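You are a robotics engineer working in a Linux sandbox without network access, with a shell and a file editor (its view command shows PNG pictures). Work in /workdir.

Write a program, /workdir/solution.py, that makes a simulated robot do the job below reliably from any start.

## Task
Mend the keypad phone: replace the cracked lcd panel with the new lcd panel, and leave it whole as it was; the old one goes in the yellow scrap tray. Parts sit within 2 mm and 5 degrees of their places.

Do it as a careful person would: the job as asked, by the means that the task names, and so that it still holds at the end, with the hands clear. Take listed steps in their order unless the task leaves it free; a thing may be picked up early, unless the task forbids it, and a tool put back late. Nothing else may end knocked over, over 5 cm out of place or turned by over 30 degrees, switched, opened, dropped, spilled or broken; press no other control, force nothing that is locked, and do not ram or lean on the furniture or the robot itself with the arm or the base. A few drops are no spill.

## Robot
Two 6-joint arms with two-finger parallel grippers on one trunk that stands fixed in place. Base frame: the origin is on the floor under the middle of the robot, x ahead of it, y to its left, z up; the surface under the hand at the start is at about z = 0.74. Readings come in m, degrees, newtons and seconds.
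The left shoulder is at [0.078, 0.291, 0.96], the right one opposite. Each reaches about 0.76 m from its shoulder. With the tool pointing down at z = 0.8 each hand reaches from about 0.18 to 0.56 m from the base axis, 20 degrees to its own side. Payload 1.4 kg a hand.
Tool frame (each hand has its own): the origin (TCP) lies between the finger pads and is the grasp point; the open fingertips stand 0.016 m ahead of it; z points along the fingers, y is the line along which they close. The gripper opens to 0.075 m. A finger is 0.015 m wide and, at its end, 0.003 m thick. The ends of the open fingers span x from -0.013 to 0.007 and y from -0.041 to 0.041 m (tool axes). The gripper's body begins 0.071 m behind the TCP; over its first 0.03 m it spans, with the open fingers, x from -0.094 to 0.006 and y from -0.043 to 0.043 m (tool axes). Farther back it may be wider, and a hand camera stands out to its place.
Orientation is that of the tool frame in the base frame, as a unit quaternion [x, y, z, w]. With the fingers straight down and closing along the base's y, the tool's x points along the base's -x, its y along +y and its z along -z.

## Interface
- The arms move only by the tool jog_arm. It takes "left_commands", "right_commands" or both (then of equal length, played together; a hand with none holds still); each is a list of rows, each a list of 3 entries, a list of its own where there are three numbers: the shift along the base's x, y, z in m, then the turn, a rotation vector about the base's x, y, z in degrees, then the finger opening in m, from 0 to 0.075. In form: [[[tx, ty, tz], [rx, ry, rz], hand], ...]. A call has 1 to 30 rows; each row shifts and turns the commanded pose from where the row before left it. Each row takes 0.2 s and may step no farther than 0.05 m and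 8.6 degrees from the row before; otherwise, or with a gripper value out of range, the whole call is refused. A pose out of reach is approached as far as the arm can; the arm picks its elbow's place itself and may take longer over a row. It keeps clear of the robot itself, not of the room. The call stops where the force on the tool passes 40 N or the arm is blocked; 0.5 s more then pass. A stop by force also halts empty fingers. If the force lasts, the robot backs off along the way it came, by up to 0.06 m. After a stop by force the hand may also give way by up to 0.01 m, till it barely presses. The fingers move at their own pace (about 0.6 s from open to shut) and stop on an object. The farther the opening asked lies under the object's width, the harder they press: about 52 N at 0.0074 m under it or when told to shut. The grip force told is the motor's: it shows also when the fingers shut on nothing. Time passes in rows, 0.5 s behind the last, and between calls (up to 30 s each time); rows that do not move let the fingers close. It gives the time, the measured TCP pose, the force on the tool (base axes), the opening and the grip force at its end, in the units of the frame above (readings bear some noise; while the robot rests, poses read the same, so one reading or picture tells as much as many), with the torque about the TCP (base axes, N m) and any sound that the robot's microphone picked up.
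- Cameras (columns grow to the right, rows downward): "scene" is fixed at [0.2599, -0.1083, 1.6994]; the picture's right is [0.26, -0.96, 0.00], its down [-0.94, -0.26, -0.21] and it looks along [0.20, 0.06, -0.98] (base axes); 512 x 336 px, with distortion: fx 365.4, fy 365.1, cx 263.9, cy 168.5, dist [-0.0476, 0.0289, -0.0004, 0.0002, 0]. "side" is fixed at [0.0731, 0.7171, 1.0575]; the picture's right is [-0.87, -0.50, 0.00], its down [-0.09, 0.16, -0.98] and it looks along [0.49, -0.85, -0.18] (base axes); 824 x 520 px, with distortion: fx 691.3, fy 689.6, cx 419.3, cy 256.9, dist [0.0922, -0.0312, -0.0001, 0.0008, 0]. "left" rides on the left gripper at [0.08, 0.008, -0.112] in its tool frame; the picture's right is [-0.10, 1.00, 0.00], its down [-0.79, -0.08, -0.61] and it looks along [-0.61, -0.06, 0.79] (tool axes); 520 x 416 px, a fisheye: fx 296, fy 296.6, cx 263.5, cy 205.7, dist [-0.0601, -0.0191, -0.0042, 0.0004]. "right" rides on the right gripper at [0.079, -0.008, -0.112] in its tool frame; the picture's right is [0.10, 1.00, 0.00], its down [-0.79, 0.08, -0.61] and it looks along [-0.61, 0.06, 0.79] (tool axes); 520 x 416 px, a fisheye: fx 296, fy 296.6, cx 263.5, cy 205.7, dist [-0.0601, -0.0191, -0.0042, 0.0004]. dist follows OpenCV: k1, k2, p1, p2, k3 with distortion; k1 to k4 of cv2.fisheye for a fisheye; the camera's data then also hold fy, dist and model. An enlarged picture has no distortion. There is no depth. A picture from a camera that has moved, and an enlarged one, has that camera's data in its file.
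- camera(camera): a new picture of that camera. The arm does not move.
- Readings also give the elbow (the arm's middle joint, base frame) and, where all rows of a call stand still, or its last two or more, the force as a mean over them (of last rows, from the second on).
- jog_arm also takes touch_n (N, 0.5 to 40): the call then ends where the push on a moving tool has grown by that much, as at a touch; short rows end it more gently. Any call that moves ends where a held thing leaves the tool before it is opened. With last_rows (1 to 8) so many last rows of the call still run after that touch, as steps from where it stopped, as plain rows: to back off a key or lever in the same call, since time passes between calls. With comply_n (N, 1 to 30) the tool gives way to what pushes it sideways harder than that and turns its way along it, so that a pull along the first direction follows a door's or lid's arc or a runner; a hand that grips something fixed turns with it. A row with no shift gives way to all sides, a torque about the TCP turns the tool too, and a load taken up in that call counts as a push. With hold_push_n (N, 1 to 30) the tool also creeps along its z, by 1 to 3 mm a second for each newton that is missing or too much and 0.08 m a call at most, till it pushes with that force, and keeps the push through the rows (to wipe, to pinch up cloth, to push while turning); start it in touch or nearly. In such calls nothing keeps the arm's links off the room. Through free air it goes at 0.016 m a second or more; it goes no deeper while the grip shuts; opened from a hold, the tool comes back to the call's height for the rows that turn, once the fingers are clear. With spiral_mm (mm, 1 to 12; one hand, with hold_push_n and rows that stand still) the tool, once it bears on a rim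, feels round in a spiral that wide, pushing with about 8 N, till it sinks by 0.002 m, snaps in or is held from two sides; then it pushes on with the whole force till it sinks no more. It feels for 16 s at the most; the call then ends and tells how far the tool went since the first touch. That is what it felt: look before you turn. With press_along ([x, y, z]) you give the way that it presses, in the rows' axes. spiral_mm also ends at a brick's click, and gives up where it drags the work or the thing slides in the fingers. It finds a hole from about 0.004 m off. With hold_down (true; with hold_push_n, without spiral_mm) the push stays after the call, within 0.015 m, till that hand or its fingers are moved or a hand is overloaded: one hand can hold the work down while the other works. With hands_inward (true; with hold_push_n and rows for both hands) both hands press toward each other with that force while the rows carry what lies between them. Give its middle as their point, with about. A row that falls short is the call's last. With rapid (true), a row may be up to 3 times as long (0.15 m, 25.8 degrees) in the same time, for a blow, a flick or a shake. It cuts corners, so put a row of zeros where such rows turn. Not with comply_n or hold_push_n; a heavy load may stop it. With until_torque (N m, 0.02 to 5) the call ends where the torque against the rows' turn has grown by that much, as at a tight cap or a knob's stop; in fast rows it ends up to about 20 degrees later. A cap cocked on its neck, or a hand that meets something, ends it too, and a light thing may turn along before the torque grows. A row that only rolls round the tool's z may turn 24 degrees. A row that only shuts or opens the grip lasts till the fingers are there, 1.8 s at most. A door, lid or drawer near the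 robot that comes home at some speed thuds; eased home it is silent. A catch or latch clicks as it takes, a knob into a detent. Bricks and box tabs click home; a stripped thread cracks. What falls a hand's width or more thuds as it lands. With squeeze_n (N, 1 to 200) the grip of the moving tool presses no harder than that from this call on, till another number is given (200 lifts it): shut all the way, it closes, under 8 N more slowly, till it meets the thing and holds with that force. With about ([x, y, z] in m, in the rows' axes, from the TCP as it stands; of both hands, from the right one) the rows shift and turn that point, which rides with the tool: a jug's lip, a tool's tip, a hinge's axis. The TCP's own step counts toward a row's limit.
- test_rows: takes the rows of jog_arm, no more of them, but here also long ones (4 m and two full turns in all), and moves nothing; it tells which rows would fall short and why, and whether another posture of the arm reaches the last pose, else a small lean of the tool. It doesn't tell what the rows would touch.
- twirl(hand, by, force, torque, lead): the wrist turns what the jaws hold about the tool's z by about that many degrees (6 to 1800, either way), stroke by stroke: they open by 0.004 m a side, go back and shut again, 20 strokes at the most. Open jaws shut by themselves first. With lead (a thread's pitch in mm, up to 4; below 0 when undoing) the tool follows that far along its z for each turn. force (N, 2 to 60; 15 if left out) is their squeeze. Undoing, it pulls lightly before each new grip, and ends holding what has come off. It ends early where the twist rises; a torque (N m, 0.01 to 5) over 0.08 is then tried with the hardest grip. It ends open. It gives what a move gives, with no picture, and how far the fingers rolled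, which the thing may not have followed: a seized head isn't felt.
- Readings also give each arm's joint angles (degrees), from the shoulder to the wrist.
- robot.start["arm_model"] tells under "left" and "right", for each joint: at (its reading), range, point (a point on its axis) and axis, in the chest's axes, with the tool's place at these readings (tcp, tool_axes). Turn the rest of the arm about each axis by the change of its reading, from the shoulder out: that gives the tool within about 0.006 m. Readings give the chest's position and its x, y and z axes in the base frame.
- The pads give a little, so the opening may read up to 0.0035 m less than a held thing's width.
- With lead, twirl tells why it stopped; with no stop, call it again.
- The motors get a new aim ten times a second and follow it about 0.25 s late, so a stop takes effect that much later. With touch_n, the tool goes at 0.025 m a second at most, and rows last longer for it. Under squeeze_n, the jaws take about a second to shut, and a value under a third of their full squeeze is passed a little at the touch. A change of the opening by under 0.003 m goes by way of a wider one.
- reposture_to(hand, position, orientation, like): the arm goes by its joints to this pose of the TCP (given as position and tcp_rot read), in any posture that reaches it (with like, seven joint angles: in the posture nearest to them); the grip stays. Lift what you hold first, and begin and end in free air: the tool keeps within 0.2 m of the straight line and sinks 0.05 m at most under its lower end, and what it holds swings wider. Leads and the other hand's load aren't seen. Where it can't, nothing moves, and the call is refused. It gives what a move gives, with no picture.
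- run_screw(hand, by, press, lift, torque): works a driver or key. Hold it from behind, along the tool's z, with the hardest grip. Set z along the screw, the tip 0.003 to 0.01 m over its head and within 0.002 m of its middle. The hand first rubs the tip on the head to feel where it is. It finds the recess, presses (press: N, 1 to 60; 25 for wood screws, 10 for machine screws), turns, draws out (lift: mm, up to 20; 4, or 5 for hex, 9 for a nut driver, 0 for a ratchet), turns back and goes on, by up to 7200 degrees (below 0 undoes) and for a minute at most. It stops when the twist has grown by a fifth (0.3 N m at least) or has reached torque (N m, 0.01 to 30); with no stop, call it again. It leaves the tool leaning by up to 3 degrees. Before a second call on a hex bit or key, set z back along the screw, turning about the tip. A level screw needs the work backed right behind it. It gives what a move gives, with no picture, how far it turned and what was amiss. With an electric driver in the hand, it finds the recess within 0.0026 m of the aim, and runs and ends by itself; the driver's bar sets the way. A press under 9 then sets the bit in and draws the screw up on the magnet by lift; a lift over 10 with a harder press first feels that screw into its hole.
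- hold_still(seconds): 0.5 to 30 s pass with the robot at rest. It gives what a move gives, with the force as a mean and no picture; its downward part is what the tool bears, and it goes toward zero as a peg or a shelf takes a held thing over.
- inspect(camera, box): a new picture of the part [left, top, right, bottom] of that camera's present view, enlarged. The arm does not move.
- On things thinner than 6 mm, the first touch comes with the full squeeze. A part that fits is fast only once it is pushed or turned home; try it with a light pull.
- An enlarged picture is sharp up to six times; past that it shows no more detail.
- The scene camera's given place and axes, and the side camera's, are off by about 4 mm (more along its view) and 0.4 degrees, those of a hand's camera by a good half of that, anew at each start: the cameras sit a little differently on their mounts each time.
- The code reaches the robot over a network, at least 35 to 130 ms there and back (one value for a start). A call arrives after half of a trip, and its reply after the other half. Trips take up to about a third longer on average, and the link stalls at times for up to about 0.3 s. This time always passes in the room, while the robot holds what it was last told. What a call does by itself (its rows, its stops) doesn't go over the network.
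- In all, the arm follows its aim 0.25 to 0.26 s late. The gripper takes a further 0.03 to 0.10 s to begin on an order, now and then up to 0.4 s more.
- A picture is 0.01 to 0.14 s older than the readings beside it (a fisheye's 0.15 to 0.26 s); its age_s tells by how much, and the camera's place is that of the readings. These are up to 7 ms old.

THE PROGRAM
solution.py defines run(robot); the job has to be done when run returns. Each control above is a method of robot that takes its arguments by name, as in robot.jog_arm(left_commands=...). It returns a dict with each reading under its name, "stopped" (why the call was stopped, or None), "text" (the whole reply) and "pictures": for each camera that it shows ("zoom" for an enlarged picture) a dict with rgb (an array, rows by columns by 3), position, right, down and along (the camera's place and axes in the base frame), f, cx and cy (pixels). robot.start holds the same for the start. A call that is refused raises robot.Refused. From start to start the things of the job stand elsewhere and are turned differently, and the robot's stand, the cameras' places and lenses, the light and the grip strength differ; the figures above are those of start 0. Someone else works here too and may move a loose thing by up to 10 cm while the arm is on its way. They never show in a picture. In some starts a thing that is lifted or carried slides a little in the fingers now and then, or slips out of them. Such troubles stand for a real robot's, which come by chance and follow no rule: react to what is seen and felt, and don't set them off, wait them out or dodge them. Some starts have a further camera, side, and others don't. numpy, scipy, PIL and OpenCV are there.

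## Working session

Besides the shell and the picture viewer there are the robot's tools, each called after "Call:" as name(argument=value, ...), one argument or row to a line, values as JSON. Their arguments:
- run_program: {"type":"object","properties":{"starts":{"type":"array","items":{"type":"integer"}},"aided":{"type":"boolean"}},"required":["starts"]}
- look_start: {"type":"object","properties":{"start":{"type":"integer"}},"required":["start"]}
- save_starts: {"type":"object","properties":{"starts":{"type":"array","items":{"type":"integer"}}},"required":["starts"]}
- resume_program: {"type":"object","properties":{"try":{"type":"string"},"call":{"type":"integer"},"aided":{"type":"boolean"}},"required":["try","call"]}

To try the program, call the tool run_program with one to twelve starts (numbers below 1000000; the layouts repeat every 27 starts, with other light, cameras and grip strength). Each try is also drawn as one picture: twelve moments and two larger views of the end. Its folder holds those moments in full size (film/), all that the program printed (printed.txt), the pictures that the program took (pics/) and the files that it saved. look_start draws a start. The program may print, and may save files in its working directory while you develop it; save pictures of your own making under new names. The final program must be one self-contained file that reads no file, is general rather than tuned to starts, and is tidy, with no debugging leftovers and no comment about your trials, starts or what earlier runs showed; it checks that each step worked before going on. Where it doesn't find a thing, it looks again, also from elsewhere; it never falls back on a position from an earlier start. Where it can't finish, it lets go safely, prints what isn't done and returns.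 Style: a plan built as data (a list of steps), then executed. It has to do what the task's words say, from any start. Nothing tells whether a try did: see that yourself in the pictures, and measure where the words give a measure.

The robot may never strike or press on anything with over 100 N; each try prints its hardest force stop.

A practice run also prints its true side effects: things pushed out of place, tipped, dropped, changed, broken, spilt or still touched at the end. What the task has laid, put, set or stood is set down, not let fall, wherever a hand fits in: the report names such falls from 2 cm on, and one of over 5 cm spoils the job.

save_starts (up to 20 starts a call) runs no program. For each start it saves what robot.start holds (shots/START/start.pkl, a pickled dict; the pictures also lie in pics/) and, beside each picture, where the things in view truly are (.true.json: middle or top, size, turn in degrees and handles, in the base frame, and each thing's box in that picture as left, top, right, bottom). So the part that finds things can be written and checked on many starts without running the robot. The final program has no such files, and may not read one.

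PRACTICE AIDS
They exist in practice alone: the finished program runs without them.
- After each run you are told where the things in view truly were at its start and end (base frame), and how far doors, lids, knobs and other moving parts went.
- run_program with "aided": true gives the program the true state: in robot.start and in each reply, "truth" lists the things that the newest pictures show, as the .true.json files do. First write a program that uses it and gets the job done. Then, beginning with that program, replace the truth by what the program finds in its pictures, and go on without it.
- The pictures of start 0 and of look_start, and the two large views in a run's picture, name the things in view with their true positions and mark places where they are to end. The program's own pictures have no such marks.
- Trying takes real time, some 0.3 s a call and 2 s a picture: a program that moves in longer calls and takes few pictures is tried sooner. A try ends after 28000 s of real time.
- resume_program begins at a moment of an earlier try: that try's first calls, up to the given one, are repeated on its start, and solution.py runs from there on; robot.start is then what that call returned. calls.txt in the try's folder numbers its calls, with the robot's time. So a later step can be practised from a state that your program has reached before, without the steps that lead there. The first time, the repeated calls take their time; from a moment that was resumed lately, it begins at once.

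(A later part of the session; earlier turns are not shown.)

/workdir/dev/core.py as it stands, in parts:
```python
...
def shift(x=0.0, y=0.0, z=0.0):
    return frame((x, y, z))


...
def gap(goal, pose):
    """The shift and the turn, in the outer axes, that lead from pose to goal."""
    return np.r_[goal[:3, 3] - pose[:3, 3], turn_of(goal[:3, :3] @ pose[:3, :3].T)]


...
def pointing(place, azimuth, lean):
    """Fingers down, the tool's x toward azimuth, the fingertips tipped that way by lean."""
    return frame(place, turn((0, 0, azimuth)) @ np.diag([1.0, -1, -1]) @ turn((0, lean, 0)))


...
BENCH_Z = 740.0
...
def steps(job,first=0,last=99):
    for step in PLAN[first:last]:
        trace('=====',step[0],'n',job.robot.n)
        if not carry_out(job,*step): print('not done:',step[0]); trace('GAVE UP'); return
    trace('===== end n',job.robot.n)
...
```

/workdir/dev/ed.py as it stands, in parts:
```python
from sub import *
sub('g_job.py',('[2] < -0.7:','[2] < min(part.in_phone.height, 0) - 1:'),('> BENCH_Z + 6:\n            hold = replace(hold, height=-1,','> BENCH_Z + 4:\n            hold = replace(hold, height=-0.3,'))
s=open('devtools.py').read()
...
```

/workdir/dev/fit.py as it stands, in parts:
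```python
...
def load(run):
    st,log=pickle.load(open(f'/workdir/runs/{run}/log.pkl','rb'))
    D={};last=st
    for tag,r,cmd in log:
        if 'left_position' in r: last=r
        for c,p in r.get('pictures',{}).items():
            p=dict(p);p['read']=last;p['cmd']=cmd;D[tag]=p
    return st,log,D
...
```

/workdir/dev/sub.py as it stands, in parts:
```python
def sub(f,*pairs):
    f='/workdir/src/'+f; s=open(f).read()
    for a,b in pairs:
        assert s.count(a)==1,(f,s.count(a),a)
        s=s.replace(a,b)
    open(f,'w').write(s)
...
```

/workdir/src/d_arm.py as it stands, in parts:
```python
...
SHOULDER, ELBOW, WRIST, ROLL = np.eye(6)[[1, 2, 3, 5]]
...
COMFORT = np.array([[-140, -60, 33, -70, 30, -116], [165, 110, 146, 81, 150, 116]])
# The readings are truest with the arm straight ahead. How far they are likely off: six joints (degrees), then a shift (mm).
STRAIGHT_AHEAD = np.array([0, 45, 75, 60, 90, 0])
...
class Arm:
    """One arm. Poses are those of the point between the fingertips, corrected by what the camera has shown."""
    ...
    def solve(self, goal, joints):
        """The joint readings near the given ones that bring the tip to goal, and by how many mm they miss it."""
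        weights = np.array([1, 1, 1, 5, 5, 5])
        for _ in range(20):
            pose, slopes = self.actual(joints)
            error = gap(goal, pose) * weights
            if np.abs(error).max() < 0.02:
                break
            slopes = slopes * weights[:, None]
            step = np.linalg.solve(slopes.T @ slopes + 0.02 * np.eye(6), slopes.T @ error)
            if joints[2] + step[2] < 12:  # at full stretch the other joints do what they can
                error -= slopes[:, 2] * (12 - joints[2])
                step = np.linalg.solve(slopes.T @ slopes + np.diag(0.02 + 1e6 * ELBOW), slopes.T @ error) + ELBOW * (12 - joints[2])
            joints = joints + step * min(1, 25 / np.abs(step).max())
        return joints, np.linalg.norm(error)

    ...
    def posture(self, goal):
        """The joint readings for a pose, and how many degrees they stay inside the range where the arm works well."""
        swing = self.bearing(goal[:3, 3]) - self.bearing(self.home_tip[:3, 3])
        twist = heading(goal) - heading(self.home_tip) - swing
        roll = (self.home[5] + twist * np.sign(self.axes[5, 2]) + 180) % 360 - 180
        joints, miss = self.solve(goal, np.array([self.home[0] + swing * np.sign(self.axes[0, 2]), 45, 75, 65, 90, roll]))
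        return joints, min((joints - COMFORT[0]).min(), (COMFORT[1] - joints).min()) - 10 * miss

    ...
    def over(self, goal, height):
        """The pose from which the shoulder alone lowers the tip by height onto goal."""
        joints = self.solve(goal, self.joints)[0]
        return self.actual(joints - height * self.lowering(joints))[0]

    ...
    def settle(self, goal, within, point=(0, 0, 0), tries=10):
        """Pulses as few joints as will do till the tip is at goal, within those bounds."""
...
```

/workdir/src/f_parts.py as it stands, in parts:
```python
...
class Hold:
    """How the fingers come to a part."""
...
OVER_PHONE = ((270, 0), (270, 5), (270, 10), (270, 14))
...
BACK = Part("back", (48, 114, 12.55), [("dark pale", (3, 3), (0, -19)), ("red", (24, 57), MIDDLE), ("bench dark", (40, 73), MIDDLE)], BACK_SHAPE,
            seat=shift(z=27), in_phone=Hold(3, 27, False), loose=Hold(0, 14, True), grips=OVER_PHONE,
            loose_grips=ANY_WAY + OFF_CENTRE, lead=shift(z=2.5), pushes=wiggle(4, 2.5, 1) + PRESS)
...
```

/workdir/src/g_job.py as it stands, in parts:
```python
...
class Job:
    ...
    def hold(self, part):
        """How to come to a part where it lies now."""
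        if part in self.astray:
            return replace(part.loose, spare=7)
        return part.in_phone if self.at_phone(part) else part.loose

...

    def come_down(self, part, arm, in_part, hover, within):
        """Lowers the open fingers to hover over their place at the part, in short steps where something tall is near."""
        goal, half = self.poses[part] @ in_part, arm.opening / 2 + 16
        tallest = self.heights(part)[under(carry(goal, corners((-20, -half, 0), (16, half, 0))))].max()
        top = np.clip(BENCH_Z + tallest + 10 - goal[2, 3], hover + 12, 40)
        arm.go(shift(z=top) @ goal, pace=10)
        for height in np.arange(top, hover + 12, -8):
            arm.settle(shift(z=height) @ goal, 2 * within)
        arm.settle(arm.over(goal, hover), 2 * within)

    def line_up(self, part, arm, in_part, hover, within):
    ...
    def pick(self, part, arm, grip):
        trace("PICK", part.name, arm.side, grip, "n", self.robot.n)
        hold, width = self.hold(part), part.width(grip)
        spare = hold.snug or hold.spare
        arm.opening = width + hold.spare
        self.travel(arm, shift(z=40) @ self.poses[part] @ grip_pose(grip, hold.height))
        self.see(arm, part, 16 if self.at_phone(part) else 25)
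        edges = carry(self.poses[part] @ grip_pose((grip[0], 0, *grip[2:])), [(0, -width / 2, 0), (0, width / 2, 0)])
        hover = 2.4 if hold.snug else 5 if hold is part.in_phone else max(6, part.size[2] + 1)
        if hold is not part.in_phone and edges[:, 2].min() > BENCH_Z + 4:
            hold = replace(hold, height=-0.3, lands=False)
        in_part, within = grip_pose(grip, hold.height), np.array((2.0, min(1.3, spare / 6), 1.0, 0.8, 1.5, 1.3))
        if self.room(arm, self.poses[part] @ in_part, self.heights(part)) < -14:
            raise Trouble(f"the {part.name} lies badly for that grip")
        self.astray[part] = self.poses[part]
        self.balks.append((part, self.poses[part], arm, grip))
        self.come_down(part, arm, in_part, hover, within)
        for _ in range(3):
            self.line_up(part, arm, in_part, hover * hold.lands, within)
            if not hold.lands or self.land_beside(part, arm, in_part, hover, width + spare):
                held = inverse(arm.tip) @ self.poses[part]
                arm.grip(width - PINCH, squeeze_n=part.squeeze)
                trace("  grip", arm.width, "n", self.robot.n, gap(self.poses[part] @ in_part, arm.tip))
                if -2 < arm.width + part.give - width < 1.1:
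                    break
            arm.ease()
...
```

```bash
cd /workdir && python3 - <<'E'
import sys; sys.path.insert(0,'dev')
from sub import *
sub('d_arm.py',('''            if joints[2] + step[2] < 12:  # at full stretch the other joints do what they can
                error -= slopes[:, 2] * (12 - joints[2])
                step = np.linalg.solve(slopes.T @ slopes + np.diag(0.02 + 1e6 * ELBOW), slopes.T @ error) + ELBOW * (12 - joints[2])
''','''            if step[2] < (left := FULL_STRETCH - joints[2]):  # the other joints do what they can
                step = ELBOW * left + np.linalg.solve(slopes.T @ slopes + np.diag(0.02 + 1e6 * ELBOW), slopes.T @ (error - slopes[:, 2] * left))
'''),('# The readings are truest','FULL_STRETCH = 22  # the elbow\'s reading\n# The readings are truest'))
sub('f_parts.py',('in_phone=Hold(3, 27, False), loose=Hold(0, 14, True), grips=OVER_PHONE','in_phone=Hold(2.3, 27, False), loose=Hold(3, 18, False), grips=OVER_PHONE'))
sub('g_job.py',('''        hover = 2.4 if hold.snug else 5 if hold is part.in_phone else max(6, part.size[2] + 1)
        if hold is not part.in_phone and edges[:, 2].min() > BENCH_Z + 4:
''','''        hover = 2.4 if hold.snug else 5 if hold is part.in_phone else max(6, part.size[2] + 1.5 - hold.height)
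        if hold.lands and hold is not part.in_phone and edges[:, 2].min() > BENCH_Z + 4:
'''),
('        self.come_down(part, arm, in_part, hover, within)\n','        self.come_down(part, arm, in_part, hover, within, hold.lands)\n'),
('def come_down(self, part, arm, in_part, hover, within):','def come_down(self, part, arm, in_part, hover, within, to_land):'),
('        arm.settle(arm.over(goal, hover), 2 * within)\n','        arm.settle(arm.over(goal, hover) if to_land else shift(z=hover) @ goal, 2 * within)\n'))
E
cat > dev/e26.py <<'E'
def main(robot):
    job=robot.job=Job(robot); steps(job,0,1)
    for h in range(3):
        steps(job,1,2); steps(job,6,7)
E
./mk.sh dev/ehead.py dev/e26.py; cd dev; python3 - <<'E'
from off import *
d=pickle.load(open('/workdir/v/starts.pkl','rb'))[41]
class R: start=d
a=Arm(R,'right')
for x in (540,550,560,590,600,620,660):
    g=pointing((x,-102,750),200,0); q,m=a.posture(g); print(x,q,round(m,1),gap(a.over(g,22),g))
E
```

```text
540 [22.24 80.77 22.00 74.22 90.00  2.25] -238.1 [-7.18 -2.94 20.68  2.13 -5.21 -0.02]
550 [21.86 80.77 22.00 73.29 90.00  1.87] -307.0 [-11.99  -4.81  20.21   2.43  -6.06  -0.02]
560 [21.49 80.78 22.00 72.36 90.00  1.50] -376.1 [-16.82  -6.62  19.75   2.73  -6.92  -0.02]
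590 [20.46 80.85 22.00 69.49 90.00  0.46] -583.8 [-31.42 -11.72  18.40   3.55  -9.53  -0.01]
600 [20.14 80.88 22.00 68.52 90.00  0.13] -653.1 [-36.32 -13.32  17.97   3.82 -10.41  -0.00]
620 [19.52 80.97 22.00 66.55 90.00 -0.50] -792.2 [-46.19 -16.37  17.14   4.32 -12.18   0.02]
660 [18.39 81.22 22.00 62.53 89.99 -1.69] -1071.5 [-66.22 -22.01  15.68   5.23 -15.77   0.07]
```

Call:
run_program(
  starts=[46,49,41,48],
)

```text
start 46: the program ran to its end; ended at 807 s after 591 calls; force stops 2, the hardest at 40 N; side effects: none; picture: runs/057_start46/film.png
truly, at the start (base frame, m): new lcd panel middle [0.41, -0.064, 0.742], turned -101.0 degrees; front housing middle [0.53, 0.042, 0.768], turned -90.0 degrees; rear housing middle [0.53, 0.042, 0.772], turned -90.0 degrees; red back cover middle [0.53, 0.042, 0.777], turned -90.0 degrees; scrap tray top [0.595, -0.143, 0.744], turned -108.0 degrees; purple cell middle [0.455, -0.283, 0.772], turned 98.0 degrees; purple cell middle [0.505, -0.283, 0.772], turned -90.0 degrees; purple cell middle [0.455, -0.333, 0.772], turned 145.0 degrees; purple cell middle [0.505, -0.333, 0.772], turned -43.0 degrees; purple cell middle [0.455, -0.383, 0.772], turned -168.0 degrees; yellow scrap tray middle [0.595, -0.143, 0.752], turned -108.0 degrees; purple cell middle [0.505, -0.383, 0.772], turned 4.0 degrees; purple cell middle [0.455, -0.433, 0.772], turned -121.0 degrees; purple cell middle [0.505, -0.433, 0.772], turned 51.0 degrees; blue control board middle [0.59, -0.358, 0.755], turned -92.0 degrees
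truly, at the end (base frame, m): new lcd panel middle [0.41, -0.064, 0.742], turned -101.0 degrees; white flat battery middle [0.53, 0.062, 0.775], turned -90.0 degrees; front housing middle [0.53, 0.042, 0.768], turned -90.0 degrees; rear housing middle [0.53, 0.042, 0.772], turned -90.0 degrees; red back cover middle [0.339, 0.25, 0.743], turned -84.0 degrees; scrap tray top [0.595, -0.143, 0.744], turned -108.0 degrees; purple cell middle [0.455, -0.433, 0.772], turned -121.0 degrees; purple cell middle [0.455, -0.383, 0.772], turned -168.0 degrees; purple cell middle [0.455, -0.333, 0.772], turned 145.0 degrees; purple cell middle [0.505, -0.433, 0.772], turned 51.0 degrees; purple cell middle [0.455, -0.283, 0.772], turned 98.0 degrees; purple cell middle [0.505, -0.383, 0.772], turned 4.0 degrees; purple cell middle [0.505, -0.333, 0.772], turned -43.0 degrees; power bank base middle [0.515, -0.553, 0.794], turned -90.0 degrees; purple cell middle [0.505, -0.283, 0.772], turned -90.0 degrees
snap the back on: the fingers do not get beside the back
snap the back on: the left arm was stopped: stopped in row 2 (left hand): the force on the tool passed its limit at 40 N (the readings are from after the stop); the commanded pose is now the measured one
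snap the back on: the fingers do not get beside the back
snap the back on: the fingers do not get beside the back
snap the back on: the fingers do not get beside the back
snap the back on: the fingers do not get beside the back
snap the back on: the fingers do not get beside the back
not done: snap the back on
snap the back on: the fingers do not get beside the back
snap the back on: the fingers do not get beside the back
snap the back on: the fingers do not get beside the back
snap the back on: the fingers do not get beside the back
snap the back on: the fingers do not get beside the back
snap the back on: the fingers do not get beside the back
snap the back on: the left arm was stopped: stopped in row 2 (left hand): the force on the tool passed its limit at 40 N (the readings are from after the stop); the commanded pose is now the measured one
not done: snap the back on

start 49: the program ran to its end; ended at 266 s after 190 calls; force stops 0; side effects: none; picture: runs/057_start49/film.png
truly, at the start (base frame, m): new lcd panel middle [0.534, -0.025, 0.742], turned -53.0 degrees; front housing middle [0.53, 0.143, 0.768], turned -90.0 degrees; rear housing middle [0.53, 0.143, 0.772], turned -90.0 degrees; red back cover middle [0.53, 0.143, 0.777], turned -90.0 degrees; scrap tray top [0.387, 0.174, 0.744], turned -116.0 degrees; yellow scrap tray middle [0.387, 0.174, 0.752], turned -116.0 degrees; purple cell middle [0.455, -0.183, 0.772], turned 98.0 degrees; purple cell middle [0.455, -0.233, 0.772], turned 145.0 degrees; purple cell middle [0.505, -0.182, 0.772], turned -90.0 degrees; purple cell middle [0.455, -0.282, 0.772], turned -168.0 degrees; purple cell middle [0.505, -0.233, 0.772], turned -43.0 degrees; purple cell middle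 [0.505, -0.282, 0.772], turned 4.0 degrees; purple cell middle [0.455, -0.333, 0.772], turned -121.0 degrees; purple cell middle [0.505, -0.333, 0.772], turned 51.0 degrees; blue control board middle [0.59, -0.257, 0.755], turned -92.0 degrees
truly, at the end (base frame, m): new lcd panel middle [0.534, -0.025, 0.742], turned -53.0 degrees; front housing middle [0.53, 0.143, 0.768], turned -90.0 degrees; rear housing middle [0.53, 0.143, 0.772], turned -90.0 degrees; red back cover middle [0.53, 0.143, 0.777], turned -90.0 degrees; scrap tray top [0.387, 0.174, 0.744], turned -116.0 degrees; yellow scrap tray middle [0.387, 0.174, 0.752], turned -116.0 degrees; leaflet middle [0.829, 0.077, 0.873], turned -91.0 degrees; purple cell middle [0.505, -0.182, 0.772], turned -90.0 degrees; purple cell middle [0.455, -0.183, 0.772], turned 98.0 degrees; purple cell middle [0.455, -0.333, 0.772], turned -121.0 degrees; purple cell middle [0.455, -0.282, 0.772], turned -168.0 degrees; purple cell middle [0.505, -0.233, 0.772], turned -43.0 degrees; power bank base middle [0.515, -0.453, 0.794], turned -90.0 degrees; purple cell middle [0.505, -0.333, 0.772], turned 51.0 degrees; purple cell middle [0.455, -0.233, 0.772], turned 145.0 degrees; purple cell middle [0.505, -0.282, 0.772], turned 4.0 degrees

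start 41: the program ran to its end; ended at 243 s after 182 calls; force stops 0; side effects: none; picture: runs/057_start41/film.png
truly, at the start (base frame, m): new lcd panel middle [0.448, -0.047, 0.742], turned -57.0 degrees; front housing middle [0.53, 0.042, 0.768], turned -90.0 degrees; rear housing middle [0.53, 0.042, 0.772], turned -90.0 degrees; red back cover middle [0.53, 0.042, 0.777], turned -90.0 degrees; scrap tray top [0.575, -0.107, 0.744], turned -96.0 degrees; purple cell middle [0.455, -0.283, 0.772], turned 98.0 degrees; purple cell middle [0.455, -0.333, 0.772], turned 145.0 degrees; purple cell middle [0.505, -0.283, 0.772], turned -90.0 degrees; purple cell middle [0.505, -0.333, 0.772], turned -43.0 degrees; purple cell middle [0.455, -0.383, 0.772], turned -168.0 degrees; yellow scrap tray middle [0.575, -0.107, 0.752], turned -96.0 degrees; purple cell middle [0.505, -0.383, 0.772], turned 4.0 degrees; purple cell middle [0.455, -0.433, 0.772], turned -121.0 degrees; purple cell middle [0.505, -0.433, 0.772], turned 51.0 degrees; blue control board middle [0.59, -0.358, 0.755], turned -92.0 degrees
truly, at the end (base frame, m): new lcd panel middle [0.448, -0.047, 0.742], turned -57.0 degrees; tiny loudspeaker middle [0.498, 0.004, 0.75], turned -83.0 degrees; front housing middle [0.53, 0.042, 0.768], turned -90.0 degrees; rear housing middle [0.53, 0.042, 0.772], turned -90.0 degrees; red back cover middle [0.53, 0.042, 0.777], turned -90.0 degrees; scrap tray top [0.575, -0.107, 0.744], turned -96.0 degrees; yellow scrap tray middle [0.575, -0.107, 0.752], turned -96.0 degrees; leaflet middle [0.793, 0.026, 0.873], turned -93.0 degrees; purple cell middle [0.455, -0.433, 0.772], turned -121.0 degrees; purple cell middle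 [0.505, -0.283, 0.772], turned -90.0 degrees; purple cell middle [0.455, -0.383, 0.772], turned -168.0 degrees; purple cell middle [0.455, -0.283, 0.772], turned 98.0 degrees; purple cell middle [0.455, -0.333, 0.772], turned 145.0 degrees; purple cell middle [0.505, -0.433, 0.772], turned 51.0 degrees; purple cell middle [0.505, -0.383, 0.772], turned 4.0 degrees; purple cell middle [0.505, -0.333, 0.772], turned -43.0 degrees

start 48: the program ran to its end; ended at 302 s after 224 calls; force stops 0; side effects: none; picture: runs/057_start48/film.png
truly, at the start (base frame, m): new lcd panel middle [0.585, -0.036, 0.742], turned -111.0 degrees; front housing middle [0.53, 0.092, 0.768], turned -90.0 degrees; rear housing middle [0.53, 0.092, 0.772], turned -90.0 degrees; red back cover middle [0.53, 0.092, 0.777], turned -90.0 degrees; scrap tray top [0.391, 0.053, 0.744], turned 24.0 degrees; yellow scrap tray middle [0.391, 0.053, 0.752], turned 24.0 degrees; purple cell middle [0.455, -0.233, 0.772], turned 98.0 degrees; purple cell middle [0.455, -0.283, 0.772], turned 145.0 degrees; purple cell middle [0.505, -0.233, 0.772], turned -90.0 degrees; purple cell middle [0.505, -0.283, 0.772], turned -43.0 degrees; purple cell middle [0.455, -0.333, 0.772], turned -168.0 degrees; purple cell middle [0.505, -0.333, 0.772], turned 4.0 degrees; purple cell middle [0.455, -0.383, 0.772], turned -121.0 degrees
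truly, at the end (base frame, m): new lcd panel middle [0.585, -0.036, 0.742], turned -111.0 degrees; front housing middle [0.53, 0.092, 0.768], turned -90.0 degrees; rear housing middle [0.53, 0.092, 0.772], turned -90.0 degrees; red back cover middle [0.53, 0.092, 0.777], turned -90.0 degrees; scrap tray top [0.391, 0.053, 0.744], turned 24.0 degrees; yellow scrap tray middle [0.391, 0.053, 0.752], turned 24.0 degrees; leaflet middle [0.802, 0.175, 0.873], turned -93.0 degrees; purple cell middle [0.455, -0.383, 0.772], turned -121.0 degrees; purple cell middle [0.505, -0.233, 0.772], turned -90.0 degrees; purple cell middle [0.455, -0.233, 0.772], turned 98.0 degrees; purple cell middle [0.455, -0.333, 0.772], turned -168.0 degrees; purple cell middle [0.455, -0.283, 0.772], turned 145.0 degrees; purple cell middle [0.505, -0.383, 0.772], turned 51.0 degrees; power bank base middle [0.515, -0.503, 0.794], turned -90.0 degrees; purple cell middle [0.505, -0.333, 0.772], turned 4.0 degrees; purple cell middle [0.505, -0.283, 0.772], turned -43.0 degrees
```

```bash
cd /workdir && ls && ls src dev v | head -120 && wc -l src/*.py && ls runs | tail -12
```

```text
build.py
dev
dump.py
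mk.sh
mont.py
pics
runs
shots
solution.py
src
start0
v
dev:
__pycache__
all.py
bare.py
cams.py
core.py
devtools.py
e1.py
e10.py
e11.py
e12.py
e13.py
e14.py
e15.py
e16.py
e17.py
e18.py
e19.py
e2.py
e20.py
e21.py
e21t.py
e22.py
e23.py
e24.py
e25.py
e26.py
e3.py
e4.py
e5.py
e6.py
e7.py
e8.py
e9.py
ed.py
ehead.py
fit.py
k.py
kin.py
kk.py
lab.py
lg.py
lint.py
mont.py
off.py
plot.py
r.sh
rec.sh
res.py
slides.py
sn.py
st.py
sub.py
sum.sh
t1.py
t10.py
t11.py
t12.py
t13.py
t14.py
t15.py
t16.py
t17.py
t18.py
t19.py
t2.py
t20.py
t21.py
t22.py
t23.py
t24.py
t25.py
t26.py
t27.py
t28.py
t29.py
t3.py
t30.py
t4.py
t5.py
t6.py
t7.py
t8.py
t9.py
tq.py
tq2.py
trace.txt

src:
0_head.py
a_geom.py
b_vision.py
c_shapes.py
d_arm.py
e_bench.py
f_parts.py
g_job.py
z_run.py

v:
M0.pkl
M1.pkl
cal.pkl
final_049.py
m.jpg
m1.jpg
m2.jpg
o.jpg
o.png
src_030
src_032
src_036
src_041
src_047
src_048
src_055
starts.pkl
    6 src/0_head.py
   86 src/a_geom.py
  254 src/b_vision.py
   61 src/c_shapes.py
  305 src/d_arm.py
   94 src/e_bench.py
   80 src/f_parts.py
  720 src/g_job.py
   14 src/z_run.py
 1620 total
055_start45
055_start46
055_start47
055_start48
055_start49
055_start50
055_start51
056_start46
057_start41
057_start46
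057_start48
057_start49
```

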